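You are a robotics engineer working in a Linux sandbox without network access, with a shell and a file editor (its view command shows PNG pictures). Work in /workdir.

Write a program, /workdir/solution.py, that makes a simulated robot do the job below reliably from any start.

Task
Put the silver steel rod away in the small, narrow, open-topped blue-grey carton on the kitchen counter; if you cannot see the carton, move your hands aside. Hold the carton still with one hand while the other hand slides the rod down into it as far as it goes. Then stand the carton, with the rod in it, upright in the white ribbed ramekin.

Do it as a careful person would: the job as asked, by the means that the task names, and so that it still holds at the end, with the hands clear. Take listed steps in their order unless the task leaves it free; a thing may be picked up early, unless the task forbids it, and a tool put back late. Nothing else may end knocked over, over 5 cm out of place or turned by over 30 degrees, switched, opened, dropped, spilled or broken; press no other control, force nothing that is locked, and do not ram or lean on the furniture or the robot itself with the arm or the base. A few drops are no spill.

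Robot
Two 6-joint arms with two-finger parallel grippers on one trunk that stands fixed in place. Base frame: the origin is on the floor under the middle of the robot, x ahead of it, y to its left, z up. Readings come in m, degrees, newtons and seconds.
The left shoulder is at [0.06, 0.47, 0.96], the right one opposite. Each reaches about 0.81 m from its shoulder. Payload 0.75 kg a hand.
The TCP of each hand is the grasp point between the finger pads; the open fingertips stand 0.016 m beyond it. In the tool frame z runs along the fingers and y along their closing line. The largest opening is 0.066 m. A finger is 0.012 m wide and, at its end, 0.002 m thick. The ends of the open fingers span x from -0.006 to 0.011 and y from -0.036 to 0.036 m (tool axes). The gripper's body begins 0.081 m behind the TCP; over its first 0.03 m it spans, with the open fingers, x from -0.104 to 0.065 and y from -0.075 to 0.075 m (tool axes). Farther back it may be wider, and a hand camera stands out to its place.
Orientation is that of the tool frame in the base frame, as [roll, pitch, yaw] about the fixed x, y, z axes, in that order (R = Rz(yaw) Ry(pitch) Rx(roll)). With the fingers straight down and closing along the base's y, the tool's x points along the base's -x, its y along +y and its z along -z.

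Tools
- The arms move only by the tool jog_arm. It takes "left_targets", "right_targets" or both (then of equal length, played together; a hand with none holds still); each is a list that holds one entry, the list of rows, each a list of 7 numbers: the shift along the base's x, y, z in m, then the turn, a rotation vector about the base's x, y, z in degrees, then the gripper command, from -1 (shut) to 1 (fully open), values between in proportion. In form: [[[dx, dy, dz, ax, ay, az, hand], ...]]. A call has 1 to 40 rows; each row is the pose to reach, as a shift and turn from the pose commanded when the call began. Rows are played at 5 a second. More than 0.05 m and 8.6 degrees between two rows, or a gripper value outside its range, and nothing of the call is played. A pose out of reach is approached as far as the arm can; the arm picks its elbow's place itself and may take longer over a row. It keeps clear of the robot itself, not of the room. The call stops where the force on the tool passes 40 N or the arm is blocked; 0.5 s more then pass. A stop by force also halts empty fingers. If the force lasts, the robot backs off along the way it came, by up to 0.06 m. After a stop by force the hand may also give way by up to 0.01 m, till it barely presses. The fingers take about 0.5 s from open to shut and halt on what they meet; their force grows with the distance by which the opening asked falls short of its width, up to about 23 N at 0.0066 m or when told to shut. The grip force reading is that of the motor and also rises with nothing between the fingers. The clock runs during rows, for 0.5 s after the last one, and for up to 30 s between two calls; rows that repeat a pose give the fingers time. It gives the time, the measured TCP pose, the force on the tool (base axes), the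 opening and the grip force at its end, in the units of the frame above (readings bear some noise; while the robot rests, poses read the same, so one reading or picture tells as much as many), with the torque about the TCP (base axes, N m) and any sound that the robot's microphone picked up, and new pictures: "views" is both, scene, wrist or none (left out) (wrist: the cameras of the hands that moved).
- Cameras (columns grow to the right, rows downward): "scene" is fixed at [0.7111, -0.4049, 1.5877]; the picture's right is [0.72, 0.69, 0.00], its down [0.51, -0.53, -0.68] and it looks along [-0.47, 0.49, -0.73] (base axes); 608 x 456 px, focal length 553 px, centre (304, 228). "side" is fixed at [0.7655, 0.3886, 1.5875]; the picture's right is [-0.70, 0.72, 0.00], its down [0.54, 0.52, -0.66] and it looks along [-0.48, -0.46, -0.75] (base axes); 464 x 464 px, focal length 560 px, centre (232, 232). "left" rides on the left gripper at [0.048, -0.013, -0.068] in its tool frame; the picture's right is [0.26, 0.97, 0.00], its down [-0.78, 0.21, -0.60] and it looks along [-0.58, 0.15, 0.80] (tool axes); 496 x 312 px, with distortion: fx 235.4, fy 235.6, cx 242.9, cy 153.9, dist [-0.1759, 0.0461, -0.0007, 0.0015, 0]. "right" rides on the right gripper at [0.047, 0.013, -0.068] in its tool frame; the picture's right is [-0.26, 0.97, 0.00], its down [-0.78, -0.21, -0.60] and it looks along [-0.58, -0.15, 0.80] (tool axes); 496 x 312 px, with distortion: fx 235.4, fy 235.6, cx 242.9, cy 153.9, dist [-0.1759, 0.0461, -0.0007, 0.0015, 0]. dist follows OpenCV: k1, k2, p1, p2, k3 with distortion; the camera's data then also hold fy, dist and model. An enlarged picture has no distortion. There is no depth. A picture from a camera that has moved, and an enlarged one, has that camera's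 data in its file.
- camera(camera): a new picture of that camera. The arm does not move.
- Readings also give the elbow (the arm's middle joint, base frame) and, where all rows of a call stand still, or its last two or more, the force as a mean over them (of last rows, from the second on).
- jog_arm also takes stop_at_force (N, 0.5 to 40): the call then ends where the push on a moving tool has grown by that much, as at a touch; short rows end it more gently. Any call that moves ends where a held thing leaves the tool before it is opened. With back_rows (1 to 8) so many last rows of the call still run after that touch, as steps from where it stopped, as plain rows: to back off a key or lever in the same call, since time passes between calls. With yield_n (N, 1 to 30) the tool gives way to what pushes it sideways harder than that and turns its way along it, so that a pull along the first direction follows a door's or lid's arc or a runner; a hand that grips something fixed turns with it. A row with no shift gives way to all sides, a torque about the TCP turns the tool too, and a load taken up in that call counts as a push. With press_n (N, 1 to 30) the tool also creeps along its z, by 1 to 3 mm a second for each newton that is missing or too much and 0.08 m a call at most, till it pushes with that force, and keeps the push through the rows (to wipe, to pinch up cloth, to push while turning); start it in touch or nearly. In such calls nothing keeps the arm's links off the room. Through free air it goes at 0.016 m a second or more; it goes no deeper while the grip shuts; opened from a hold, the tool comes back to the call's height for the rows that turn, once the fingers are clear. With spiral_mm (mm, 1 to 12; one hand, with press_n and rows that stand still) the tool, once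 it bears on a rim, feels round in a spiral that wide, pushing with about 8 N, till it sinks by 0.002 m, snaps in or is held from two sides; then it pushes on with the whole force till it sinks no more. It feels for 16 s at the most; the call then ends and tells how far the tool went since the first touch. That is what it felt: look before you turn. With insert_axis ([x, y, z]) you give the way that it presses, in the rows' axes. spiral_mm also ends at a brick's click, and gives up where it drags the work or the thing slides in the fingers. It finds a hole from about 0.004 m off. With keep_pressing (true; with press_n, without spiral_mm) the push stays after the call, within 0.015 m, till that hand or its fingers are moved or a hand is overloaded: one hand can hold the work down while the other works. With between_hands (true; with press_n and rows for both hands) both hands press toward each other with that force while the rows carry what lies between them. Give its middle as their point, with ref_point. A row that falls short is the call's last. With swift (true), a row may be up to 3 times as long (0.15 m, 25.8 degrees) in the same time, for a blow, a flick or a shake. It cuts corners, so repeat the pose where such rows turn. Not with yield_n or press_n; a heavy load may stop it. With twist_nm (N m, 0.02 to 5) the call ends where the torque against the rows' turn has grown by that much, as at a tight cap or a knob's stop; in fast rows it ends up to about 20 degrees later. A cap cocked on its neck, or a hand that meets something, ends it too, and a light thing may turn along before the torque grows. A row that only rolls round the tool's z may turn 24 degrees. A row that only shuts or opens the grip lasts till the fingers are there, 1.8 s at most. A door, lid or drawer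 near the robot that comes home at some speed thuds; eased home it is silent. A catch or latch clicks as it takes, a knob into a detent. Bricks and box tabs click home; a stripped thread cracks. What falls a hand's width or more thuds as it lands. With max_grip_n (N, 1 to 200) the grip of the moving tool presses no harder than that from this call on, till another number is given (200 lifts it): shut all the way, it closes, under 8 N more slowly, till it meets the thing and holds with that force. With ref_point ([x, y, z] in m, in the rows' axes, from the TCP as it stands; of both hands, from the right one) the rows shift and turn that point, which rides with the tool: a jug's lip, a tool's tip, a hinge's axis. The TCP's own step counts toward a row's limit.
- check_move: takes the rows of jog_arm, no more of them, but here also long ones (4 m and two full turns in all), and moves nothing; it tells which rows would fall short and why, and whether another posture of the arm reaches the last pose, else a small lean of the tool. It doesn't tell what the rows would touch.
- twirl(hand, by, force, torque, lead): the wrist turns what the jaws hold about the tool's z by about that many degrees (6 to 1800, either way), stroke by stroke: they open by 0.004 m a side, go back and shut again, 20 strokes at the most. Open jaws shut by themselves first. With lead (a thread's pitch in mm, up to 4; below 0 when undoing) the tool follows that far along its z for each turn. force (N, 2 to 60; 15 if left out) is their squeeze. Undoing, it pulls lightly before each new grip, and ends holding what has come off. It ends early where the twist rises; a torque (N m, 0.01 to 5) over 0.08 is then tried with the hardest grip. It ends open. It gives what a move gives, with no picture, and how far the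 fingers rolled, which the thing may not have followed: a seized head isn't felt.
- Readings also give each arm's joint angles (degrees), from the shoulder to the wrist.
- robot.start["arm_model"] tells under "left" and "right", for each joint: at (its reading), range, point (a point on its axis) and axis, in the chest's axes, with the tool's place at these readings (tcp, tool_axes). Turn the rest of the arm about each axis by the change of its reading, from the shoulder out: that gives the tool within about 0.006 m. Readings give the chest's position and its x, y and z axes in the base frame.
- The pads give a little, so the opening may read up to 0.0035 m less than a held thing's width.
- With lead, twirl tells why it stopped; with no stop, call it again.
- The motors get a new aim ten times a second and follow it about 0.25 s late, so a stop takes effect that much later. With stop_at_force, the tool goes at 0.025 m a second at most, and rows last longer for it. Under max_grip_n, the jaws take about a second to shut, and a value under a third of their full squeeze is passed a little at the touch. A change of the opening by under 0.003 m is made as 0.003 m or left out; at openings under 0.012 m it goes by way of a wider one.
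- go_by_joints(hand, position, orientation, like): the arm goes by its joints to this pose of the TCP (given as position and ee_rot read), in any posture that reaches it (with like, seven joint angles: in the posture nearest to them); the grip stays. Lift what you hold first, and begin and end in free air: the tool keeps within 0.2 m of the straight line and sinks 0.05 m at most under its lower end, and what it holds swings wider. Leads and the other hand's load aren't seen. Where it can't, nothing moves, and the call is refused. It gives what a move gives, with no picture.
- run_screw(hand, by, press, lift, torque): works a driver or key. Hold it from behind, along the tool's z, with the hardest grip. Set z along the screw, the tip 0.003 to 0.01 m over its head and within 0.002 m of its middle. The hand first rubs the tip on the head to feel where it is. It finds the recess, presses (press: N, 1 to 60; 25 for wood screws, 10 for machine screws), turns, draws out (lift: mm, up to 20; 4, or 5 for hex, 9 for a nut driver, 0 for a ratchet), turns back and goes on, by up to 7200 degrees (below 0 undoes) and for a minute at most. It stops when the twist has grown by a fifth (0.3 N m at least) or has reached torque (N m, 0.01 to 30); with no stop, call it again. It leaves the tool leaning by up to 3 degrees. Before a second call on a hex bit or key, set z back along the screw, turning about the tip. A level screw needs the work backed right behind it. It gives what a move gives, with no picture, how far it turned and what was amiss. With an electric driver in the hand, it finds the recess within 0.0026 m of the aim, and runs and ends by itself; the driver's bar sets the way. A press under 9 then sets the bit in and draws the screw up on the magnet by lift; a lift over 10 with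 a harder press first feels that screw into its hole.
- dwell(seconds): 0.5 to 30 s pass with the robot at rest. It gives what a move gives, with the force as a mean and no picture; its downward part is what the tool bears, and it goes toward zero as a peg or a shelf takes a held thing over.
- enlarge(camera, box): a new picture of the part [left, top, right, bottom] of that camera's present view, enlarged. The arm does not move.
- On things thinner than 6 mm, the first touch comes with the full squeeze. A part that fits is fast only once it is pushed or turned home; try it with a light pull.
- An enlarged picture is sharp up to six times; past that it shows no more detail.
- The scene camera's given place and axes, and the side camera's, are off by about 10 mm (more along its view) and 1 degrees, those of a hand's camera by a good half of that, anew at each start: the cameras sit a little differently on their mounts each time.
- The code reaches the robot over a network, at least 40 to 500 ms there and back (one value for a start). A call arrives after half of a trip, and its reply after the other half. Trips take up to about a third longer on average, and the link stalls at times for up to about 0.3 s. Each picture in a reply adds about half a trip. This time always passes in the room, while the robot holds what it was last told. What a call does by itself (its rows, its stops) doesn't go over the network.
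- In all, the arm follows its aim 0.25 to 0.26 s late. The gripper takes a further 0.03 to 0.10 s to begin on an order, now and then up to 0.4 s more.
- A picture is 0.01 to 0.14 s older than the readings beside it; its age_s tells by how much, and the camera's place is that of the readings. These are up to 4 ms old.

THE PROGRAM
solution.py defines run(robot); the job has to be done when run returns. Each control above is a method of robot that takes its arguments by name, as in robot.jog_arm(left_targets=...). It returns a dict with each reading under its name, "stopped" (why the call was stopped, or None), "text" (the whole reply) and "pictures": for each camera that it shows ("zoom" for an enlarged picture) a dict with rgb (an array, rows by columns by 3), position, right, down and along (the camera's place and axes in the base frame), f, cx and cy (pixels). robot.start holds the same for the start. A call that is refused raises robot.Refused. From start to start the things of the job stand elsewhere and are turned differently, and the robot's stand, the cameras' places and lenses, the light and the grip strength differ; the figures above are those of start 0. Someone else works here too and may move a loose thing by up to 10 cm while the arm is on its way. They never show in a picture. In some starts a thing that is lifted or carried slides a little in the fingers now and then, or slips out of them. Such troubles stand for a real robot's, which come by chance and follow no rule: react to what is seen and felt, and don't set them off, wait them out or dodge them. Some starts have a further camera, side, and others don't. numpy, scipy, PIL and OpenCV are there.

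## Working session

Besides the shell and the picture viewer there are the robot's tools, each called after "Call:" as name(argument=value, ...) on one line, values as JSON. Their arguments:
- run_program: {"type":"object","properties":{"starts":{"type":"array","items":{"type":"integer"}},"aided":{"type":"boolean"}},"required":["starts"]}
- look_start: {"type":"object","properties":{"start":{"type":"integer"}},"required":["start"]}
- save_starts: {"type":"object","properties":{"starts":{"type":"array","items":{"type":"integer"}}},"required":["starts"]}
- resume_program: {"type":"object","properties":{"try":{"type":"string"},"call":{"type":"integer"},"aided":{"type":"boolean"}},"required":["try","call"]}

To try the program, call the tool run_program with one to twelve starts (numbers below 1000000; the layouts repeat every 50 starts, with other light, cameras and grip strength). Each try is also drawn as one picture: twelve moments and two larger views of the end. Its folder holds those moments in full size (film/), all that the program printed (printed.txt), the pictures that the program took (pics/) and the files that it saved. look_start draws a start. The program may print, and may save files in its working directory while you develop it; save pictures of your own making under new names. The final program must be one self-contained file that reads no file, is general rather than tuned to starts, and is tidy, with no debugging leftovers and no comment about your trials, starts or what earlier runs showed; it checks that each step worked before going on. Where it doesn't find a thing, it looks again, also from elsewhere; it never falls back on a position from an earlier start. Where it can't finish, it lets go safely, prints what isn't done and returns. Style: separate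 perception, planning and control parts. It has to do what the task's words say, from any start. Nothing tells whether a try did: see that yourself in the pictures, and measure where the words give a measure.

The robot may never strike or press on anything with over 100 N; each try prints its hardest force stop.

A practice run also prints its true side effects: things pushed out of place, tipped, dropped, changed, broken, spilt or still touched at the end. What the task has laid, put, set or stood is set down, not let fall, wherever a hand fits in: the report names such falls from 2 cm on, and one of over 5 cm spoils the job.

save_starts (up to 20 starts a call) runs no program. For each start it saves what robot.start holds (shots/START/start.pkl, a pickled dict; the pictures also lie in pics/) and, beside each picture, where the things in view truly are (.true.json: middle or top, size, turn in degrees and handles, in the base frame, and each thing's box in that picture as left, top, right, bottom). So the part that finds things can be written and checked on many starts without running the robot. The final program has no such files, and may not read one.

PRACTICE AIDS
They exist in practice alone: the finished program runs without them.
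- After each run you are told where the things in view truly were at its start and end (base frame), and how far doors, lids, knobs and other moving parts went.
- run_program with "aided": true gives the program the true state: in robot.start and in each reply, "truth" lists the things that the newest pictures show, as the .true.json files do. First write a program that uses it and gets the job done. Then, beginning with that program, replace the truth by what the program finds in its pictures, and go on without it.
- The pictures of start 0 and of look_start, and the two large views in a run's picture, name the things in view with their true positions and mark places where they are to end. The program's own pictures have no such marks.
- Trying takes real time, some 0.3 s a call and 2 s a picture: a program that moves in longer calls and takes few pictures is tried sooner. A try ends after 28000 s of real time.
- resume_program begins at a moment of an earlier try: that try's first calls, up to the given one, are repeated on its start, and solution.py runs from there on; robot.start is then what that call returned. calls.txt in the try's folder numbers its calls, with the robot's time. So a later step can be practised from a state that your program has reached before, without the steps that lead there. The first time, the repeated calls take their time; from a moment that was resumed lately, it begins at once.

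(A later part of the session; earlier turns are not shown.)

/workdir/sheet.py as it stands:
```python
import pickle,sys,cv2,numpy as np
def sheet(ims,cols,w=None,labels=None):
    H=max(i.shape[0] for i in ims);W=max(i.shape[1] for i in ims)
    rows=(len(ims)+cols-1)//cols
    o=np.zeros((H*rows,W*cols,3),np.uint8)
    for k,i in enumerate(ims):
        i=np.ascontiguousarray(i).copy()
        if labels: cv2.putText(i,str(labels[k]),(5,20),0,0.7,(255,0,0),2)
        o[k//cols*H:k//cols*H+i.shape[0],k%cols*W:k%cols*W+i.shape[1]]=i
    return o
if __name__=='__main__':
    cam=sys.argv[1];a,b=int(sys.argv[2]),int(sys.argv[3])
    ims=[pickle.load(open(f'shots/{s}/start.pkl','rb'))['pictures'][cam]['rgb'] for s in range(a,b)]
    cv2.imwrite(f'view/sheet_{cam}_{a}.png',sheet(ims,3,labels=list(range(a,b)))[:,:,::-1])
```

```bash
mkdir -p /workdir/src; cd /workdir/src; cat > p1_geometry.py <<'E'
"""Put the steel rod into its carton and stand the carton in the ramekin.

The arms' readings are off by some degrees, so the robot first calibrates itself: it matches
the counter's grain between the scene camera and the hand cameras. Things are then located by
fitting their shapes to the pictures. The right hand holds the carton, the left slides the rod
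in, and the right carries both to the ramekin. After any mishap it looks again and replans.

Poses are 4 x 4 matrices in the base frame; lengths are in metres.
"""
from dataclasses import dataclass, field

import cv2
import numpy as np
from scipy.optimize import least_squares
from scipy.spatial.distance import cdist
from scipy.spatial.transform import Rotation

# ======================================================================================
# Geometry and kinematics
# ======================================================================================

COUNTER_Z = 0.89
# Carton frame: origin in the middle of its base, x along its wide side, z toward its mouth.
CARTON_SIZE = np.array([0.032, 0.022, 0.070])
CARTON_WALL, CARTON_FLOOR = 0.003, 0.004
# Rod frame: origin at its blunt head, z toward its tapered tip.
ROD_LENGTH, ROD_RADIUS = 0.120, 0.0055
RAMEKIN_RADIUS, RAMEKIN_HEIGHT, RAMEKIN_FLOOR = 0.0445, 0.046, 0.011

HANDS = ("left", "right")
SHOULDER = {"left": np.array([0.06, 0.47, 0.96]), "right": np.array([0.06, -0.47, 0.96])}
UPPER_ARM, FOREARM, WRIST_TO_TCP = 0.3059, 0.3, 0.2
FINGERTIP, MAX_OPENING = 0.016, 0.066
WRIST_TO_TOOL = np.array([[0.0, 0, 1], [0, 1, 0], [-1, 0, 0]])
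X, Y, UP = np.eye(3)


def unit(v):
    return v / np.linalg.norm(v, axis=-1, keepdims=True)


def turn(axis, angle):
    """Rotation matrix about the x, y or z axis (0, 1 or 2), by an angle in radians."""
    i, j = (axis + 1) % 3, (axis + 2) % 3
    matrix = np.eye(3)
    matrix[i, i] = matrix[j, j] = np.cos(angle)
    matrix[j, i], matrix[i, j] = np.sin(angle), -np.sin(angle)
    return matrix


def frame(position=(0, 0, 0), axes=np.eye(3)):
    pose = np.eye(4)
    pose[:3, :3], pose[:3, 3] = axes, position
    return pose


def twist(steps):
    """Poses from steps of six numbers: a shift and a rotation vector."""
    steps = np.asarray(steps, float)
    poses = np.broadcast_to(np.eye(4), steps.shape[:-1] + (4, 4)).copy()
    poses[..., :3, :3] = Rotation.from_rotvec(steps[..., 3:]).as_matrix()
    poses[..., :3, 3] = steps[..., :3]
    return poses


def difference(start, end):
    """Shift and rotation vector, in base axes, that lead from one pose to another."""
    return end[:3, 3] - start[:3, 3], Rotation.from_matrix(end[:3, :3] @ start[:3, :3].T).as_rotvec()


def blend(start, end, share):
    shift, rotation = difference(start, end)
    axes = Rotation.from_rotvec(share * rotation).as_matrix() @ start[:3, :3]
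    return frame(start[:3, 3] + share * shift, axes)


def shifted(pose, shift):
    return frame(pose[:3, 3] + shift, pose[:3, :3])


def place(pose, points):
    """Points given in the frame of a pose, in base coordinates."""
    return np.asarray(points) @ pose[:3, :3].T + pose[:3, 3]


def heading_of(direction):
    return np.degrees(np.arctan2(direction[1], direction[0]))


def tilt_of(pose):
    return np.degrees(np.arccos(np.clip(pose[2, 2], -1, 1)))


def standing(position, yaw):
    return frame(position, turn(2, np.radians(yaw)))


def tool_pose(position, heading, pitch):
    """Fingers that point toward `heading`, `pitch` degrees below level, and close level."""
    return frame(position, turn(2, np.radians(heading)) @ turn(1, np.radians(pitch)) @ WRIST_TO_TOOL)


def forward(hand, joints):
    """Tool pose for the joints: base, shoulder, elbow, forearm roll, wrist pitch, wrist roll."""
    upper = turn(2, joints[0]) @ turn(1, joints[1])
    fore = upper @ turn(1, joints[2])
    wrist = fore @ turn(0, joints[3]) @ turn(1, joints[4]) @ turn(0, joints[5])
    position = SHOULDER[hand] + UPPER_ARM * upper[:, 0] + FOREARM * fore[:, 0] + WRIST_TO_TCP * wrist[:, 0]
    return frame(position, wrist @ WRIST_TO_TOOL)


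def inverse(hand, pose):
    """Joints for a tool pose, with the elbow up. Out of reach, the elbow comes out straight."""
    reach = pose[:3, 3] - WRIST_TO_TCP * pose[:3, 2] - SHOULDER[hand]
    span = np.linalg.norm(reach)
    base = np.arctan2(reach[1], reach[0])
    rise = np.arccos(np.clip((span ** 2 + UPPER_ARM ** 2 - FOREARM ** 2) / (2 * span * UPPER_ARM), -1, 1))
    shoulder = -np.arcsin(reach[2] / span) - rise
    elbow = np.arccos(np.clip((span ** 2 - UPPER_ARM ** 2 - FOREARM ** 2) / (2 * UPPER_ARM * FOREARM), -1, 1))
    m = (turn(2, base) @ turn(1, shoulder + elbow)).T @ pose[:3, :3] @ WRIST_TO_TOOL.T
    return np.array([base, shoulder, elbow, np.arctan2(m[1, 0], -m[2, 0]),
                     np.arccos(np.clip(m[0, 0], -1, 1)), np.arctan2(m[0, 1], m[0, 2])])


def read_pose(reply, hand):
    axes = Rotation.from_euler("xyz", reply[f"{hand}_ee_rot"], degrees=True).as_matrix()
    return frame(reply[f"{hand}_position"], axes)


# Bodies are rows of (x, y, z, radius): balls that together cover a thing.

def balls(start, end, count):
    return np.linspace(start, end, count)


def placed(pose, body):
    return np.column_stack([place(pose, body[:, :3]), body[:, 3]])


def joined(*bodies):
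    return np.vstack([np.zeros((0, 4))] + [body for body in bodies if body is not None])


CARTON_BODY = joined(*(balls([x, 0, 0.012, 0.012], [x, 0, 0.060, 0.012], 5) for x in (-0.006, 0.006)))
ROD_BODY = balls([0, 0, ROD_RADIUS, ROD_RADIUS], [0, 0, ROD_LENGTH - ROD_RADIUS, ROD_RADIUS], 12)
RAMEKIN_BODY = np.array([[0.040 * np.cos(a), 0.040 * np.sin(a), z, 0.006]
                         for a in np.radians(np.arange(0, 360, 15)) for z in (0.022, 0.040)])
PALM_BODY = joined(balls([0, -0.055, -0.100, 0.025], [0, 0.055, -0.100, 0.025], 5),
                   balls([-0.045, 0, -0.115, 0.025], [-0.080, 0, -0.098, 0.029], 2),
                   balls([0.030, 0, -0.100, 0.022], [0.050, 0, -0.078, 0.022], 2),
                   balls([0, 0, -0.135, 0.038], [0, 0, -0.200, 0.040], 3))


def arm_body(hand, joints, opening):
    """The gripper and forearm in base coordinates; the two fingertips come first."""
    tool = forward(hand, joints)
    fingers = np.stack([balls([0, side * (opening / 2 + 0.001), 0.011, 0.005],
                              [0, side * (opening / 2 + 0.018), -0.068, 0.020], 6) for side in (-1, 1)], 1)
    elbow = SHOULDER[hand] + UPPER_ARM * (turn(2, joints[0]) @ turn(1, joints[1]))[:, 0]
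    wrist = place(tool, -WRIST_TO_TCP * UP)
    return joined(placed(tool, joined(fingers.reshape(-1, 4), PALM_BODY)),
                  balls([*wrist, 0.04], [*elbow, 0.04], 7)[1:])


def gap(body, others):
    """Least distance between the surfaces of two bodies."""
    if not len(others):
        return np.inf
    return (cdist(body[:, :3], others[:, :3]) - body[:, 3:] - others[:, 3]).min()


E
cat > p2a_calib.py <<'E'
# ======================================================================================
# Perception: pictures and self-calibration
# ======================================================================================

class View:
    """A picture and its camera, whose frame has x to the right, y down and z along the view."""

    def __init__(self, picture, name):
        self.name = name
        self.rgb = picture["rgb"]
        self.focal = np.array([picture["f"], picture.get("fy", picture["f"])])
        self.centre = np.array([picture["cx"], picture["cy"]]) - 0.5
        self.distortion = np.array(picture.get("dist", np.zeros(5)), float)
        axes = np.column_stack([picture["right"], picture["down"], picture["along"]])
        self.told = frame(picture["position"], Rotation.from_matrix(axes).as_matrix())
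        self.pose = self.told
        self.joints = None
        self.hidden_by = joined()

    def local(self, points):
        return (points - self.pose[:3, 3]) @ self.pose[:3, :3]

    def project(self, points):
        local = self.local(points)
        depth = np.maximum(local[..., 2], 1e-3)
        x, y = local[..., 0] / depth, local[..., 1] / depth
        if self.distortion.any():
            k1, k2, p1, p2, _ = self.distortion
            r2 = np.minimum(x * x + y * y, 4)
            radial = 1 + k1 * r2 + k2 * r2 * r2
            x, y = (x * radial + 2 * p1 * x * y + p2 * (r2 + 2 * x * x),
                    y * radial + 2 * p2 * x * y + p1 * (r2 + 2 * y * y))
        return np.stack([x, y], -1) * self.focal + self.centre

    def rays(self, pixels):
        """Unit directions, in the camera's frame, through the pixels."""
        matrix = np.array([[self.focal[0], 0, self.centre[0]], [0, self.focal[1], self.centre[1]], [0, 0, 1]])
        flat = cv2.undistortPoints(np.asarray(pixels, float).reshape(-1, 1, 2), matrix, self.distortion)[:, 0]
        return unit(np.column_stack([flat, np.ones(len(flat))]))

    def inside(self, pixels, margin=1):
        size = np.array(self.rgb.shape[1::-1])
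        return ((pixels >= margin) & (pixels <= size - 1 - margin)).all(-1)


def on_plane(camera, rays, height=COUNTER_Z):
    """Where rays of a camera meet a level plane."""
    directions = rays @ camera[:3, :3].T
    return camera[:3, 3] + directions * ((height - camera[2, 3]) / directions[:, 2])[:, None]


def sample(image, pixels):
    """Interpolated values of an image at an array of pixel positions."""
    flat = pixels.reshape(-1, pixels.shape[-2], 2).astype(np.float32)
    values = [cv2.remap(image, part, None, cv2.INTER_LINEAR, borderMode=cv2.BORDER_REPLICATE)
              for part in np.array_split(flat, len(flat) // 30000 + 1)]
    return np.concatenate(values).reshape(pixels.shape[:-1] + image.shape[2:])


def blur(image, sigma):
    return cv2.GaussianBlur(image, (0, 0), sigma)


def brightness(rgb):
    return np.log(cv2.cvtColor(rgb, cv2.COLOR_RGB2GRAY).astype(np.float32) + 10)


MAP_STEP = 0.001
MAP_POINTS = np.stack(np.meshgrid(np.arange(0.2, 0.95, MAP_STEP), np.arange(-0.65, 0.6, MAP_STEP),
                                  [COUNTER_Z], indexing="ij"), -1)[:, :, 0].astype(np.float32)


def grain_map(view):
    """The counter's grain as seen from straight above, and where the view shows any."""
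    pixels = view.project(MAP_POINTS)
    top = sample(brightness(view.rgb), pixels)
    seen = view.inside(pixels) & (top > np.log(50))
    grain = blur(top, 1.2) - blur(top, 4)
    return seen * grain / (np.sqrt(blur(grain * grain, 6)) + 0.01), seen


def match_grain(view, reference, search, half=14):
    """Pairs of counter points: where the view puts a patch of grain and where the reference has it."""
    grain, seen = grain_map(view)
    usable = cv2.erode(seen.astype(np.uint8), np.ones((2 * half + 1,) * 2, np.uint8)) & reference[1]
    wide = half + search
    cells = np.argwhere(usable[wide:-wide:20, wide:-wide:20]) * 20 + wide
    distance = np.linalg.norm(MAP_POINTS[tuple(cells.T)] - view.pose[:3, 3], axis=1)
    pairs = []
    for i, j in cells[np.argsort(distance)[:250]]:
        fit = cv2.matchTemplate(reference[0][i - wide:i + wide + 1, j - wide:j + wide + 1],
                                grain[i - half:i + half + 1, j - half:j + half + 1], cv2.TM_CCOEFF_NORMED)
        _, best, _, (col, row) = cv2.minMaxLoc(fit)
        if best > 0.4 and 0 < row < 2 * search and 0 < col < 2 * search:
            fine = [0.5 * (a - b) / (a - 2 * best + b - 1e-9)
                    for a, b in (fit[[row - 1, row + 1], col], fit[row, [col - 1, col + 1]])]
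            shift = MAP_STEP * np.array([row + fine[0] - search, col + fine[1] - search, 0])
            pairs.append([MAP_POINTS[i, j], MAP_POINTS[i, j] + shift])
    return np.array(pairs).reshape(-1, 2, 3)


def register(view, reference):
    """Rays of the view and the points of the reference that they show, or None."""
    for search, tolerance in ((55, 2.5), (8, 1.2), (4, 1.0)):
        pairs = match_grain(view, reference, search)
        if len(pairs) < 8:
            return None
        _, agree = cv2.findHomography(*(pairs[:, k, :2] / MAP_STEP for k in (0, 1)), cv2.RANSAC,
                                      tolerance, maxIters=5000)
        pairs = pairs[agree[:, 0] > 0]
        if len(pairs) < 8:
            return None
        rays, points = unit(view.local(pairs[:, 0])), pairs[:, 1]

        def misfit(step):
            miss = on_plane(view.pose @ twist(step), rays) - points
            return np.r_[miss[:, :2].ravel() / MAP_STEP, 20 * step[:3], 5 * step[3:]]

        view.pose = view.pose @ twist(least_squares(misfit, np.zeros(6), loss="soft_l1").x)
    if len(pairs) < 30:
        return None
    some = np.linspace(0, len(rays) - 1, min(len(rays), 50)).astype(int)
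    return rays[some], points[some]


class Calibration:
    """The errors of the scene camera's pose and of each arm's joint zeros and camera mount."""

    SCENE_SPREAD = [0.010] * 3 + [0.012] * 3
    ARM_SPREAD = [0.015, 0.01, 0.01, 0.05, 0.05, 0.05] + [0.006] * 6
    SPREAD = np.array(SCENE_SPREAD + 2 * ARM_SPREAD)
    FIRST = {"left": 6, "right": 18}
    RAY_NOISE = 0.004

    def __init__(self):
        self.errors = np.zeros(len(self.SPREAD))
        self.matches = []

    def joint_errors(self, hand):
        return self.errors[self.FIRST[hand]:][:6]

    def camera_pose(self, view):
        if view.joints is None:
            return view.told @ twist(self.errors[:6])
        mount = np.linalg.solve(forward(view.name, view.joints), view.told)
        mount = mount @ twist(self.errors[self.FIRST[view.name] + 6:][:6])
        return forward(view.name, view.joints + self.joint_errors(view.name)) @ mount

    def learn(self, scene, views):
        """Match hand views to a scene view and fit all errors to every match so far."""
        reference = grain_map(scene)
        for view in views:
            match = register(view, reference)
            if match is not None:
                self.matches.append((view, match[0], unit(scene.local(match[1]))))

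        def misfit(errors):
            self.errors = errors
            scene_pose, misses = self.camera_pose(scene), [errors / self.SPREAD]
            for view, rays, scene_rays in self.matches:
                seen = place(np.linalg.inv(self.camera_pose(view)), on_plane(scene_pose, scene_rays))
                misses.append((unit(seen) - rays).ravel() / self.RAY_NOISE)
            return np.concatenate(misses)

        self.errors = least_squares(misfit, self.errors, x_scale=self.SPREAD).x
        for view in [scene, *views]:
            view.pose = self.camera_pose(view)

    def matched(self, hand):
        return sum(view.name == hand for view, _, _ in self.matches)


E
cat > p4_control.py <<'E'
# ======================================================================================
# Control
# ======================================================================================

class Mishap(Exception):
    """A step did not work out; the robot has to look again and replan."""


# Largest step from one row to the next: metres at the TCP, radians at any joint.
FAST, GENTLE, SLOW = (0.035, 0.12), (0.016, 0.07), (0.005, 0.03)


class Arm:
    """Moves one arm to true, calibrated poses and makes up for the friction in its joints."""

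    DEAD_BAND = np.radians([0.18, 0.95, 0.45, 0.28, 0.40, 0.32])
    REVERSAL = np.radians(0.06)

    def __init__(self, rig, hand):
        self.rig, self.hand = rig, hand
        self.lead = np.zeros(6)  # where each joint's command lies in its dead band, -1 to 1
        self.grip = 1.0
        self.load = None  # body of the held thing, in the tool frame

    @property
    def read_joints(self):
        return inverse(self.hand, read_pose(self.rig.reply, self.hand))

    @property
    def joints(self):
        return self.read_joints + self.rig.calibration.joint_errors(self.hand)

    @property
    def pose(self):
        return forward(self.hand, self.joints)

    @property
    def width(self):
        return self.rig.reply[f"{self.hand}_gripper_width"]

    def body(self):
        return arm_body(self.hand, self.joints, self.width)

    def jog(self, rows, **options):
        rows = [[float(value) for value in [*row, self.grip]] for row in rows]
        return self.rig.call("jog_arm", **{f"{self.hand}_targets": [rows]}, **options)

    def follow(self, path, pace):
        """Pass through a list of joint positions."""
        corners = [self.joints, *path]
        tools = np.array([forward(self.hand, joints)[:3, 3] for joints in corners])
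        lengths = np.maximum(np.linalg.norm(np.diff(tools, axis=0), axis=1) / pace[0],
                             np.abs(np.diff(corners, axis=0)).max(1) / pace[1])
        marks = np.r_[0, np.cumsum(lengths + 1e-9)]
        share = np.linspace(0, 1, int(1.3 * marks[-1]) + 3)[1:]
        share = (share + (1 - np.cos(np.pi * share)) / 2) / 2
        steps = np.column_stack([np.interp(share * marks[-1], marks, joint) for joint in np.transpose(corners)])
        steps -= self.rig.calibration.joint_errors(self.hand)
        for part in np.array_split(steps, len(steps) // 30 + 1):
            self.play(part)

    def play(self, steps):
        last = self.read_joints
        first = before = forward(self.hand, last + self.DEAD_BAND * self.lead)
        rows = []
        for joints in steps:
            self.lead = np.clip(self.lead + (joints - last) / self.REVERSAL, -1, 1)
            command = forward(self.hand, joints + self.DEAD_BAND * self.lead)
            shift, rotation = difference(before, command)
            parts = int(max(np.linalg.norm(shift) / 0.048, np.linalg.norm(rotation) / 0.145)) + 1
            for part in range(parts):
                shift, rotation = difference(first, blend(before, command, (part + 1) / parts))
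                rows.append([*shift, *np.degrees(rotation)])
            last, before = joints, command
        if len(rows) > 40:
            raise Mishap(f"the {self.hand} arm is far from its path")
        stopped = self.jog(rows)["stopped"]
        if stopped:
            self.lead = np.zeros(6)
            raise Mishap(f"the {self.hand} arm was stopped: {stopped}")

    def slide(self, pose, pace=GENTLE):
        """Move in a straight line."""
        self.follow(straight(self.hand, self.pose, pose), pace)

    def settle(self, pose, tolerance=0.001, point=(0, 0, 0), tries=5):
        """Correct the pose until a point of the tool frame is within the tolerance of its place."""
        for _ in range(tries):
            miss = np.linalg.norm(place(self.pose, point) - place(pose, point))
            if miss < tolerance and np.linalg.norm(difference(self.pose, pose)[1]) < 12 * tolerance:
                return
            self.follow([inverse(self.hand, pose)], SLOW)

    def open(self, width=MAX_OPENING):
        self.grip, self.load = 2 * width / MAX_OPENING - 1, None
        self.jog(np.zeros((2, 6)))

    def close(self, force):
        """Shut the fingers and return the width at which they came to rest."""
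        self.grip = -1.0
        self.jog(np.zeros((3, 6)), max_grip_n=force)
        return self.width


class Rig:
    """The robot: its latest readings, its arms and its calibrated cameras."""

    def __init__(self, robot):
        self.robot, self.reply = robot, robot.start
        self.calibration = Calibration()
        self.arms = {hand: Arm(self, hand) for hand in HANDS}
        self.wide = {name: View(picture, name) for name, picture in robot.start["pictures"].items()}
        self.mounts = {hand: np.linalg.solve(read_pose(robot.start, hand), self.wide[hand].told) for hand in HANDS}

    def call(self, tool, **arguments):
        try:
            reply = getattr(self.robot, tool)(**arguments)
        except self.robot.Refused as refusal:
            raise Mishap(f"{tool} was refused: {refusal}") from refusal
        if "left_position" in reply:
            self.reply = reply
        return reply

    def calibrated(self, view):
        if view.name in HANDS:
            view.joints = inverse(view.name, view.told @ np.linalg.inv(self.mounts[view.name]))
        view.pose = self.calibration.camera_pose(view)
        view.hidden_by = joined(*(arm.body() for hand, arm in self.arms.items() if hand != view.name))
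        return view

    def view(self, camera):
        return self.calibrated(View(self.call("camera", camera=camera)["pictures"][camera], camera))

    def zoom(self, points, margin=0.02):
        """An enlarged scene view of some points, or None where the camera does not cover them."""
        wide = self.calibrated(self.wide["scene"])
        pixels = wide.project(points)
        if not wide.inside(pixels.mean(0)):
            return None
        size = np.array(wide.rgb.shape[1::-1])
        border = margin * wide.focal[0] / wide.local(points.mean(0))[2]
        half = size * np.clip(((np.ptp(pixels, axis=0) / 2 + border) / size).max(), 1 / 12, 1 / 2)
        middle = np.clip((pixels.min(0) + pixels.max(0)) / 2, half, size - half)
        box = [int(round(value)) for value in (*(middle - half), *(middle + half))]
        return self.calibrated(View(self.call("enlarge", camera="scene", box=box)["pictures"]["zoom"], "scene"))


E
cat > p3_planning.py <<'E'
# ======================================================================================
# Planning
# ======================================================================================

MIRROR = {"right": np.ones(6), "left": np.array([-1, 1, 1, -1, 1, -1])}
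PARKED = {"left": np.radians([-5, -104, 88, 0, 106, 0]), "right": np.radians([-35, -104, 88, 0, 106, 0])}
# Right-arm postures that look down on the work area and between them turn every joint.
SURVEY = np.radians([[42, -76, 72, 0, 94, 42], [29, -51, 50, 52, 68, 130], [36, -66, 75, 58, 58, 35],
                     [61, -66, 60, -30, 96, -2], [62, -50, 48, -48, 76, -125], [27, -52, 42, 27, 84, -150]])


def straight(hand, start, end):
    """Joint positions along a straight move of the tool."""
    shift, rotation = difference(start, end)
    count = int(max(np.linalg.norm(shift) / 0.02, np.linalg.norm(rotation) / 0.15)) + 1
    return [inverse(hand, blend(start, end, (k + 1) / count)) for k in range(count)]


E
cat > /workdir/dev/devlog.py <<'E'


# ---- development logging (not part of the final program) ----
import pickle as _pk, time as _tm, traceback as _tb, builtins as _bi
_LOG = {'views': [], 'notes': []}
_RIG = []
def dbg(*a):
    with open('dbg.txt', 'a') as f:
        _bi.print('%6.1f' % (_RIG[0].reply['time_s'] if _RIG else 0), *a, file=f)
def note(k, **v): _LOG['notes'].append((k, len(_LOG['views']), v))
np.set_printoptions(suppress=True, precision=4, linewidth=200)
_init = Rig.__init__
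def _i(self, robot): _init(self, robot); _RIG.append(self)
Rig.__init__ = _i
_call = Rig.call
_N = [0]
def _c(self, tool, **a):
    r = _call(self, tool, **a); _N[0] += 1
    self.last = r
    return r
Rig.call = _c
_cal = Rig.calibrated
def _cb(self, v):
    _cal(self, v)
    if not any(v is w for w in self.wide.values()):
        v.call = _N[0]; v.truth = self.last.get('truth'); v.tools = {h: a.pose for h, a in self.arms.items()}; v.widths = {h: a.width for h, a in self.arms.items()}
        _LOG['views'].append(v)
    return v
Rig.calibrated = _cb
_follow = Arm.follow
def _f(self, path, pace):
    try: _follow(self, path, pace)
    finally:
        s, r = difference(forward(self.hand, path[-1]), self.pose)
        dbg('  #%d' % _N[0], self.hand, 'at', self.pose[:3, 3], 'miss', (s * 1000).round(1), np.degrees(r).round(1), 'F', self.rig.reply[self.hand + '_ft_force'], 'w', self.width, 'q', np.degrees(self.joints).round())
Arm.follow = _f
_run = run
def run(robot):
    t = _tm.process_time()
    try: _run(robot)
    finally:
        _LOG['views'] = [{k: x for k, x in v.__dict__.items() if not k.startswith('_') and k not in ('features', 'blue', 'free')} for v in _LOG['views']]
        _LOG['errors'] = _RIG[0].calibration.errors if _RIG else None
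        _LOG['truth'] = robot.start.get('truth')
        _pk.dump(_LOG, open('log.pkl', 'wb')); dbg('cpu', _tm.process_time() - t)
E
cat > /workdir/dev/task_a.py <<'E'
def run(robot):
    rig = Rig(robot); L, R = rig.arms['left'], rig.arms['right']
    for a in (L, R): a.follow([PARKED[a.hand]], FAST)
    scene = rig.view('scene'); views = []
    for a in (L, R):
        for q in SURVEY * MIRROR[a.hand]:
            a.follow([q], FAST); views.append(rig.view(a.hand))
        a.follow([SURVEY[0] * MIRROR[a.hand], PARKED[a.hand]], FAST)
    rig.calibration.learn(scene, views)
    print([rig.calibration.matched(h) for h in HANDS])
    dbg(rig.calibration.errors)
    tr = {t['name']: t for t in robot.start['truth']}
    rod = np.array(tr['eyelet setter']['centre']); c = np.array(tr['open eyelet setter carton']['centre']); yaw = tr['open eyelet setter carton']['yaw'] % 180
    ram = np.array(tr['ramekin']['centre'])
    rig.zoom(rod + np.array([[-.06, 0, 0], [.06, 0, 0]])); rig.zoom(c + np.array([[0, 0, -.035], [0, 0, .035]])); rig.zoom(ram + np.array([[-.045, -.045, 0], [.045, .045, 0], [-.045, .045, 0], [.045, -.045, 0]]))
    if MODE == 'survey': return
    G = tool_pose([c[0], c[1], 0.94], yaw, 25); P = shifted(G, -0.06 * G[:3, 2])
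    R.follow([inverse('right', shifted(P, 0.08 * UP))], FAST); R.slide(P); R.settle(P, 0.002); rig.view('right')
    R.slide(G, SLOW); R.settle(G); rig.view('right')
    dbg('carton width', R.close(14), R.pose[:3, 3]); rig.view('right'); rig.zoom(c + np.array([[0, 0, -.035], [0, 0, .035]])); dbg(rig.last['truth'])
    held = R.pose
    H = tool_pose([rod[0] + 0.06 - 0.028, rod[1], COUNTER_Z + FINGERTIP + 0.001], 0, 90)
    L.open(0.04); L.follow([inverse('left', shifted(H, 0.08 * UP))], FAST); L.slide(shifted(H, 0.03 * UP)); L.settle(shifted(H, 0.03 * UP), 0.002); rig.view('left')
    L.slide(shifted(H, 0.008 * UP), SLOW); L.slide(H, SLOW); L.settle(H); rig.view('left')
    dbg('rod width', L.close(200), L.pose[:3, 3], rig.reply['left_gripper_force']); rig.view('left'); dbg(rig.last['truth'])
    L.slide(shifted(H, 0.04 * UP), GENTLE); rig.view('left'); dbg(rig.last['truth'])
    head = max(yaw - 180, -100)
    I = tool_pose([c[0], c[1], 0.96 + 0.092 + 0.010], head, 0); I = shifted(I, -0.0115 * I[:3, 2])
    J = shifted(I, -0.06 * I[:3, 2] + 0.02 * UP)
    L.follow([inverse('left', J)], GENTLE); rig.view('left'); rig.view('right'); dbg(rig.last['truth'])
    box = c + np.array([[0, 0, -.035], [0, 0, .17]])
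    L.slide(shifted(I, 0.01 * UP)); L.slide(I, SLOW); L.settle(I, point=(0.092, 0, 0.0115)); rig.view('left'); rig.view('right'); rig.zoom(box); dbg(rig.last['truth'])
    for d in (0.02, 0.045, 0.068, 0.080):
        L.slide(shifted(I, -d * UP), SLOW); rig.view('right'); dbg(R.pose[:3, 3], rig.last['truth'])
    rig.view('left'); rig.zoom(box)
    L.open(0.04); L.slide(shifted(L.pose, -0.06 * I[:3, 2] + 0.02 * UP)); L.follow([SURVEY[0] * MIRROR['left'], PARKED['left']], FAST)
    rig.view('right'); rig.zoom(box); dbg(rig.last['truth'])
    R.slide(shifted(held, 0.065 * UP)); rig.view('right'); dbg(rig.last['truth'])
    D = tool_pose([ram[0], ram[1], 0.951], 75, 25)
    R.slide(shifted(D, 0.054 * UP)); R.settle(shifted(D, 0.054 * UP), 0.002); rig.view('right'); box = ram + np.array([[0, 0, -.035], [0, 0, .17]]); rig.zoom(box, 0.05); dbg(rig.last['truth'])
    for d in (0.012, 0.004, -0.002, -0.006):
        R.slide(shifted(D, d * UP), SLOW); rig.view('right'); dbg(rig.last['truth'])
    R.open(0.03); R.open(0.055); rig.view('right')
    R.slide(shifted(D, -0.06 * D[:3, 2] + 0.02 * UP)); rig.view('right'); R.slide(shifted(R.pose, 0.08 * UP)); R.follow([PARKED['right']], FAST); rig.zoom(box, 0.05)
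E
cd /workdir; cat src/p1_geometry.py src/p2a_calib.py src/p3_planning.py src/p4_control.py dev/task_a.py dev/devlog.py > solution.py; echo "MODE='full'" >> solution.py
python3 - <<'E'
import sys; sys.path.insert(0,'/workdir')
from solution import *
for h in HANDS:
    P=[PARKED[h],*(SURVEY*MIRROR[h]),SURVEY[0]*MIRROR[h],PARKED[h]]
    for a,b in zip(P,P[1:]):
        B=np.vstack([arm_body(h,q,0.066) for q in np.linspace(a,b,15)])
        print(h,forward(h,b)[:3,3],'low',(B[:,2]-B[:,3]).min().round(3),'xmax',(B[:,0]+B[:,3]).max().round(3),'y',(B[:,1]-B[:,3]).min().round(3),(B[:,1]+B[:,3]).max().round(3), 'bottle',min(gap(B,balls([x,y,.9,.035],[x,y,1.05,.02],4)) for x in(.65,.7) for y in (-.35,-.4)).round(3))
E
```

```text
left [0.3374 0.2202 1.0777] low 1.062 xmax 0.451 y 0.14 0.531 bottle 0.571
left [0.4871 0.0662 1.0901] low 1.047 xmax 0.565 y 0.045 0.46 bottle 0.41
left [0.3891 0.0531 1.0872] low 1.05 xmax 0.565 y 0.022 0.437 bottle 0.404
left [0.3506 0.1509 1.0973] low 1.015 xmax 0.497 y 0.019 0.437 bottle 0.43
left [0.4452 0.0527 1.0767] low 1.053 xmax 0.462 y -0.036 0.401 bottle 0.395
left [0.4958 0.1466 1.0822] low 1.022 xmax 0.566 y -0.036 0.424 bottle 0.395
left [0.3374 0.2202 1.0777] low 1.05 xmax 0.566 y 0.092 0.46 bottle 0.463
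left [0.2736 0.4513 1.1395] low 1.062 xmax 0.451 y 0.14 0.531 bottle 0.571
right [ 0.3374 -0.2202  1.0777] low 1.062 xmax 0.477 y -0.668 -0.14 bottle 0.201
right [ 0.4871 -0.0662  1.0901] low 1.047 xmax 0.565 y -0.46 -0.045 bottle 0.189
right [ 0.3891 -0.0531  1.0872] low 1.05 xmax 0.565 y -0.437 -0.022 bottle 0.189
right [ 0.3506 -0.1509  1.0973] low 1.015 xmax 0.497 y -0.437 -0.019 bottle 0.228
right [ 0.4452 -0.0527  1.0767] low 1.053 xmax 0.462 y -0.401 0.036 bottle 0.302
right [ 0.4958 -0.1466  1.0822] low 1.022 xmax 0.566 y -0.424 0.036 bottle 0.164
right [ 0.3374 -0.2202  1.0777] low 1.05 xmax 0.566 y -0.46 -0.092 bottle 0.164
right [ 0.2356 -0.593   1.1395] low 1.062 xmax 0.477 y -0.668 -0.14 bottle 0.201
```

Call:
run_program(starts=[24,36], aided=true)

```text
start 24: the program ran to its end; ended at 216 s after 119 calls; force stops 0; side effects: none; picture: runs/006_start24/film.png
truly, at the start (base frame, m): eyelet setter middle [0.39, 0.2, 0.895], turned -90.0 degrees; open eyelet setter carton middle [0.516, 0.032, 0.925], turned -102.0 degrees; eyelet setters carton top [0.516, 0.032, 0.894], turned -102.0 degrees; ramekin middle [0.389, -0.232, 0.913], turned 56.0 degrees
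truly, at the end (base frame, m): eyelet setter middle [0.39, -0.239, 0.961], turned 161.0 degrees; open eyelet setter carton middle [0.39, -0.233, 0.933], turned -105.0 degrees; eyelet setters carton top [0.39, -0.233, 0.902], turned -105.0 degrees; ramekin middle [0.389, -0.232, 0.913], turned 56.0 degrees; tea towel middle [0.568, -0.75, 0.893], its own corners [[0.454, -0.917, 0.891], [0.459, -0.915, 0.893], [0.458, -0.909, 0.894], [0.458, -0.904, 0.896]], 27% lying open
[6, 6]

start 36: the program ran to its end; ended at 219 s after 116 calls; force stops 0; side effects: none; picture: runs/006_start36/film.png
truly, at the start (base frame, m): eyelet setter middle [0.44, 0.2, 0.895], turned -90.0 degrees; open eyelet setter carton middle [0.481, 0.053, 0.925], turned -94.0 degrees; eyelet setters carton top [0.481, 0.053, 0.894], turned -94.0 degrees; ramekin middle [0.513, -0.226, 0.913], turned 23.0 degrees
truly, at the end (base frame, m): eyelet setter middle [0.506, -0.228, 0.962], turned 165.0 degrees; open eyelet setter carton middle [0.51, -0.222, 0.933], turned -104.0 degrees; eyelet setters carton top [0.51, -0.222, 0.902], turned -104.0 degrees; ramekin middle [0.511, -0.226, 0.913], turned 24.0 degrees
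[6, 6]
```

```bash
cd /workdir; cat > dev/showdbg.py <<'E'
import sys,re,ast
for l in open(sys.argv[1]):
    m=re.search(r"\[\{'name.*\}\]",l)
    if m:
        t=ast.literal_eval(m.group(0))
        l=l.replace(m.group(0),' | '.join('%s %s y%s t%s'%({'eyelet setter':'rod','open eyelet setter carton':'carton'}.get(x['name'],x['name']),x['centre'],x.get('yaw'),x.get('tilt')) for x in t if 'centre' in x and x['name']!='tea towel'))
    print(re.sub(r' +',' ',l).rstrip()[:int(sys.argv[2]) if len(sys.argv)>2 else 150])
E
python3 dev/showdbg.py runs/006_start36/dbg.txt 135 | tail -n +17 | cut -c1-135; cat runs/006_start36/calls.txt | head -30 | tr '\n' ';'
```

```text
 90.8 [-0.008 0.0035 -0.0119 0.0077 -0.0016 -0.0121 -0.0134 -0.0007 0.002 0.0278 -0.0259 0.0086 0.0054 -0.0031 0.0037 0.005 -0.0063 -0.
 0.0004 0.0045 -0.0077 0.007 -0.0001 0.0002]
 102.5 #35 right at [ 0.479 -0.0013 1.032 ] miss [ 1.8 -0.1 -13.4] [-0.6 1.4 -0. ] F [-15.9, -12.2, -0.9] w 0.066 q [ 35. -47. 60. 67. 
 104.6 #36 right at [ 0.4757 -0.0016 0.966 ] miss [-1.6 -0.4 0.6] [0. 0.1 0.1] F [4.0, 1.7, 5.2] w 0.066 q [ 35. -44. 68. 78. 46. -100.
 109.0 #38 right at [0.4804 0.0517 0.9368] miss [-0.6 -1.3 -3.2] [-0.5 0.3 0. ] F [-17.6, -17.1, 1.4] w 0.066 q [ 40. -34. 56. 75. 42. 
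 110.1 #39 right at [0.4821 0.0542 0.9434] miss [1.1 1.2 3.4] [ 0.5 -0.4 -0. ] F [-10.2, -8.7, 0.9] w 0.066 q [ 40. -34. 55. 76. 42. -9
 111.2 #40 right at [0.4788 0.052 0.9353] miss [-2.2 -1. -4.7] [-0.4 0.4 0.1] F [9.5, 7.0, 1.0] w 0.066 q [ 40. -34. 56. 76. 42. -95.]
 112.5 #41 right at [0.4813 0.0539 0.9423] miss [0.3 0.9 2.3] [-0.1 -0. 0.1] F [-16.7, -12.7, 0.0] w 0.066 q [ 40. -34. 55. 75. 43. -93
 113.6 #42 right at [0.4823 0.053 0.9413] miss [1.3 0. 1.3] [ 0.3 -0.4 -0. ] F [8.8, 8.0, 2.9] w 0.066 q [ 40. -34. 55. 76. 42. -95.]
 114.7 #43 right at [0.4812 0.0513 0.9364] miss [ 0.2 -1.7 -3.6] [-0.4 0.3 -0.3] F [8.6, 7.2, -1.2] w 0.066 q [ 40. -34. 56. 75. 42. -9
 118.1 carton width 0.0209 [0.4783 0.0518 0.9361]
 118.1 rod [0.44, 0.2, 0.895] y-90.0 t90 | carton [0.476, 0.053, 0.925] y-93.0 t1 | ramekin [0.513, -0.226, 0.913] y23.0 t0
 123.7 #49 left at [0.4758 0.1982 0.9773] miss [ 3.8 -1.8 -9.7] [0.2 0.6 0.1] F [-16.1, 10.9, -5.0] w 0.04 q [-33. -49. 52. -0. 88. -33
 125.4 #50 left at [0.4717 0.201 0.9332] miss [-0.3 1. -3.8] [0.5 0.5 0.5] F [16.3, -9.7, 2.1] w 0.04 q [-33. -49. 60. 0. 79. -34.]
 126.7 #51 left at [0.4711 0.1999 0.9336] miss [-0.9 -0.1 -3.4] [ 0.2 0.5 -0.3] F [3.8, -1.5, -7.5] w 0.04 q [-33. -49. 61. -0. 79. -33
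 127.8 #52 left at [0.4719 0.1997 0.9381] miss [-0.1 -0.3 1.1] [-0.1 -0.1 -0.1] F [7.4, -4.8, -3.0] w 0.04 q [-33. -50. 61. 0. 79. -33.
 130.4 #54 left at [0.4723 0.2009 0.9206] miss [0.3 0.9 5.6] [-0.1 -0.6 0.3] F [1.1, -1.7, 5.7] w 0.04 q [-33. -49. 63. 0. 76. -34.]
 132.1 #55 left at [0.4712 0.1998 0.9062] miss [-0.8 -0.2 -0.8] [-0.2 0.1 -0.3] F [-2.2, 1.7, 5.6] w 0.04 q [-33. -48. 64. -0. 74. -33.
 133.3 #56 left at [0.4723 0.2009 0.9084] miss [0.3 0.9 1.4] [0.3 0.1 0.1] F [-16.0, 10.9, -3.0] w 0.04 q [-33. -48. 64. 0. 75. -33.]
 134.4 #57 left at [0.4724 0.2003 0.9059] miss [ 0.4 0.3 -1.1] [-0.1 -0.1 0. ] F [11.7, -6.9, 10.4] w 0.0395 q [-33. -48. 64. -0. 74. -
 135.7 #58 left at [0.4717 0.1995 0.9066] miss [-0.3 -0.5 -0.4] [-0.1 -0. -0.1] F [-9.4, 7.4, -2.1] w 0.04 q [-33. -48. 64. -0. 74. -33
 137.5 rod width 0.0099 [0.4711 0.1988 0.9069] 24.8
 137.5 rod [0.44, 0.2, 0.896] y-90.0 t90 | carton [0.476, 0.053, 0.926] y-93.0 t1 | ramekin [0.513, -0.226, 0.913] y23.0 t0
 139.5 #62 left at [0.4733 0.1999 0.9421] miss [ 1.3 -0.1 -4.9] [0.4 0.6 0. ] F [1.8, -1.0, -9.2] w 0.0099 q [-33. -49. 59. 0. 81. -33.
 139.5 rod [0.442, 0.201, 0.932] y-90.0 t90 | carton [0.476, 0.053, 0.926] y-93.0 t1 | ramekin [0.513, -0.226, 0.913] y23.0 t0
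 151.0 #65 left at [0.489 0.1223 1.0798] miss [ 3. -2. -2.2] [-0.3 0.3 0.3] F [19.2, -5.5, -4.1] w 0.0099 q [-19. -51. 75. -96. 77. 114
 151.0 rod [0.486, 0.112, 1.051] y177.0 t180 | carton [0.476, 0.053, 0.927] y-93.0 t1 | ramekin [0.513, -0.226, 0.913] y23.0 t0
 153.5 #68 left at [0.48 0.0643 1.0759] miss [-1.8 -0.2 3.9] [-0. -0.7 -0. ] F [-15.0, 8.8, -0.2] w 0.0099 q [-25. -49. 71. -98. 70. 11
 155.2 #69 left at [0.4799 0.065 1.0615] miss [-1.9 0.5 -0.5] [ 0. 0. -0.6] F [1.5, -1.8, 5.9] w 0.0099 q [-25. -47. 71. -99. 71. 116.]
 156.3 #70 left at [0.4831 0.0651 1.061 ] miss [ 1.3 0.6 -1. ] [0.1 0.1 0.5] F [-3.4, 2.0, 1.4] w 0.0099 q [-25. -47. 71. -99. 70. 116.
 157.4 #71 left at [0.4819 0.0648 1.0619] miss [ 0.1 0.3 -0.1] [ 0.3 0.2 -0.2] F [-12.3, 5.2, 0.4] w 0.0099 q [-25. -47. 71. -99. 71. 1
 157.4 rod [0.479, 0.054, 1.033] y176.0 t180 | carton [0.476, 0.053, 0.927] y-93.0 t1 | ramekin [0.513, -0.226, 0.913] y23.0 t0
 160.4 #75 left at [0.4802 0.0641 1.0433] miss [-1.6 -0.4 1.3] [-0.3 -0.1 0. ] F [1.5, -0.7, 4.2] w 0.0099 q [ -25. -46. 73. -100. 71. 
 160.4 [0.4785 0.0517 0.9375] rod [0.477, 0.054, 1.015] y176.0 t180 | carton [0.476, 0.053, 0.927] y-93.0 t1 | ramekin [0.513, -0.226, 
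 163.0 #77 left at [0.4808 0.0652 1.0165] miss [-1. 0.7 -0.5] [-0.2 0.1 -0.1] F [2.0, -1.4, 5.0] w 0.0099 q [ -25. -43. 74. -101. 72. 1
 163.0 [0.4785 0.0517 0.9376] rod [0.477, 0.055, 0.988] y176.0 t180 | carton [0.476, 0.053, 0.927] y-93.0 t1 | ramekin [0.513, -0.226, 
 165.4 #79 left at [0.4821 0.0645 0.995 ] miss [0.3 0. 1. ] [-0.2 0.3 -0.1] F [-0.2, -0.2, 4.5] w 0.0099 q [ -25. -41. 74. -102. 73. 12
 165.4 [0.4786 0.0516 0.9376] rod [0.479, 0.054, 0.966] y176.0 t180 | carton [0.476, 0.053, 0.927] y-93.0 t1 | ramekin [0.513, -0.226, 
 167.4 #81 left at [0.4814 0.0648 0.9843] miss [-0.4 0.3 2.3] [ 0. -0.2 -0.2] F [0.9, -0.2, 5.1] w 0.0099 q [ -25. -40. 74. -102. 73. 1
 167.4 [0.4787 0.0515 0.9376] rod [0.478, 0.054, 0.956] y176.0 t180 | carton [0.476, 0.053, 0.927] y-93.0 t1 | ramekin [0.513, -0.226, 
 171.7 #86 left at [0.4861 0.124 0.9985] miss [ 0.8 -0.5 -5.4] [ 0.3 0.6 -0.1] F [15.8, -6.8, -6.8] w 0.0399 q [-18. -44. 79. -98. 78. 
 181.5 #88 left at [0.272 0.4518 1.1483] miss [-1.5 0.5 8.8] [ 0.7 -0.6 -0.8] F [10.0, -2.4, 6.7] w 0.0399 q [ -6. -104. 86. 1. 107. 0.
 181.5 rod [0.479, 0.055, 0.955] y176.0 t179 | carton [0.476, 0.053, 0.926] y-93.0 t1 | ramekin [0.513, -0.226, 0.913] y23.0 t0
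 184.2 #91 right at [0.4812 0.0542 0.989 ] miss [ 2.9 2.4 -12.1] [-0.3 0.5 0. ] F [-1.6, -1.7, -10.6] w 0.0209 q [ 40. -37. 50. 66. 46.
 184.2 rod [0.481, 0.057, 1.007] y176.0 t179 | carton [0.478, 0.056, 0.978] y-93.0 t1 | ramekin [0.513, -0.226, 0.913] y23.0 t0
 190.4 #93 right at [ 0.513 -0.2272 1.0199] miss [ 0. -1.2 14.9] [ 0.9 -0.7 0.3] F [14.4, 3.6, -4.9] w 0.0209 q [ 9. -63. 88. 76. 59. -
 192.1 #94 right at [ 0.5134 -0.2263 1.0071] miss [ 0.4 -0.3 2.1] [ 0. -0.2 -0.8] F [4.8, -1.8, 5.1] w 0.0209 q [ 10. -62. 90. 77. 57. 
 193.2 #95 right at [ 0.5105 -0.2247 1.0064] miss [-2.5 1.3 1.4] [-0. -0.1 0.8] F [-17.9, -1.1, -2.2] w 0.0209 q [ 10. -62. 89. 76. 59.
 194.3 #96 right at [ 0.5159 -0.2274 1.0048] miss [ 2.9 -1.4 -0.2] [-0.1 -0.2 -1. ] F [2.3, 0.7, 5.1] w 0.0209 q [ 10. -62. 89. 77. 57.
 195.4 #97 right at [ 0.5111 -0.2268 1.004 ] miss [-1.9 -0.8 -1. ] [-0.1 0.4 0.5] F [-17.7, -3.2, -2.1] w 0.0209 q [ 9. -61. 89. 76. 59
 196.5 #98 right at [ 0.5147 -0.2249 1.0084] miss [1.7 1.1 3.4] [ 0.4 -0.3 -0.2] F [-7.9, -3.1, -0.3] w 0.0209 q [ 10. -61. 89. 77. 58.
 196.5 rod [0.514, -0.231, 1.021] y164.0 t170 | carton [0.514, -0.223, 0.992] y-105.0 t3 | ramekin [0.513, -0.226, 0.913] y23.0 t0 | gl
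 200.4 #101 right at [ 0.5114 -0.2263 0.9612] miss [-1.6 -0.3 -1.8] [-0.2 -0.1 -0.2] F [4.9, -0.3, 5.9] w 0.0209 q [ 10. -58. 93. 81. 5
 200.4 rod [0.51, -0.232, 0.973] y164.0 t170 | carton [0.51, -0.225, 0.945] y-105.0 t2 | ramekin [0.513, -0.226, 0.913] y23.0 t0 | glue
 202.0 #103 right at [ 0.5123 -0.2258 0.9554] miss [-0.7 0.2 0.4] [0.4 0.3 0.5] F [-15.5, -1.2, 1.1] w 0.0209 q [ 10. -56. 92. 81. 57. 
 202.0 rod [0.512, -0.232, 0.967] y165.0 t170 | carton [0.511, -0.224, 0.939] y-104.0 t2 | ramekin [0.513, -0.226, 0.913] y23.0 t0 | gl
 203.6 #105 right at [ 0.514 -0.2264 0.9495] miss [ 1. -0.4 0.5] [-0.2 0. -0.5] F [3.9, -0.2, 5.4] w 0.0209 q [ 10. -56. 93. 82. 56. -1
 203.6 rod [0.513, -0.233, 0.962] y164.0 t170 | carton [0.513, -0.225, 0.933] y-105.0 t2 | ramekin [0.513, -0.226, 0.913] y23.0 t0 | gl
 205.2 #107 right at [ 0.5126 -0.2255 0.9495] miss [-0.4 0.5 4.5] [ 0.5 -0.5 0. ] F [2.8, 1.3, 9.0] w 0.0209 q [ 10. -56. 93. 83. 56. -
 205.2 rod [0.511, -0.232, 0.962] y165.0 t169 | carton [0.511, -0.224, 0.934] y-105.0 t3 | ramekin [0.513, -0.226, 0.913] y23.0 t0 | gl
 210.7 #112 right at [ 0.4998 -0.2773 0.9949] miss [ 0.8 1.2 -1.4] [-0.2 0.5 0.2] F [16.0, 1.9, -4.3] w 0.0549 q [ 3. -63. 94. 75. 63. 
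 213.3 #114 right at [ 0.5031 -0.279 1.0736] miss [ 3.4 -1.7 -1.3] [-0.4 -0.2 -0.2] F [-1.0, 1.4, -9.6] w 0.0549 q [ 2. -69. 86. 69. 68
 219.1 #115 right at [ 0.2331 -0.5913 1.1483] miss [-2.6 1.7 8.8] [-0.3 0.8 1.5] F [3.7, -1.1, -3.5] w 0.0549 q [ -34. -104. 86. -1. 10
 219.1 cpu 5.7128792189999995
1 3.4 s jog_arm;2 8.4 s jog_arm;3 8.6 s camera;4 11.6 s jog_arm;5 11.8 s camera;6 17.2 s jog_arm;7 17.4 s camera;8 22.4 s jog_arm;9 22.6 s camera;10 27.8 s jog_arm;11 28.0 s camera;12 33.9 s jog_arm;13 34.0 s camera;14 37.9 s jog_arm;15 38.1 s camera;16 43.7 s jog_arm;17 49.0 s jog_arm;18 52.9 s jog_arm;19 53.1 s camera;20 58.5 s jog_arm;21 58.7 s camera;22 63.5 s jog_arm;23 63.7 s camera;24 68.9 s jog_arm;25 69.1 s camera;26 74.7 s jog_arm;27 74.9 s camera;28 78.7 s jog_arm;29 78.9 s camera;30 84.9 s jog_arm;
```

```bash
cd /workdir; cat > dev/vs.py <<'E'
import sys,pickle,cv2,numpy as np
sys.path.insert(0,'/workdir')
from sheet import sheet
L=pickle.load(open(sys.argv[1]+'/log.pkl','rb'))['views']
idx=eval(sys.argv[2]); cols=int(sys.argv[3]) if len(sys.argv)>3 else 4
ims=[cv2.resize(L[i]['rgb'],None,fx=312/L[i]['rgb'].shape[0],fy=312/L[i]['rgb'].shape[0],interpolation=cv2.INTER_AREA) for i in idx if i<len(L)]
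cv2.imwrite('/workdir/view/a.png',sheet(ims,cols,labels=['%d %s'%(i,L[i]['name']) for i in idx if i<len(L)])[:,:,::-1]); print(len(L))
E
python3 dev/vs.py runs/006_start36 "[16,18,19,20,22,23,24,25,26,27,28,30,32,34,35,36,38,39,43,46]" 4
```

```text
47
```

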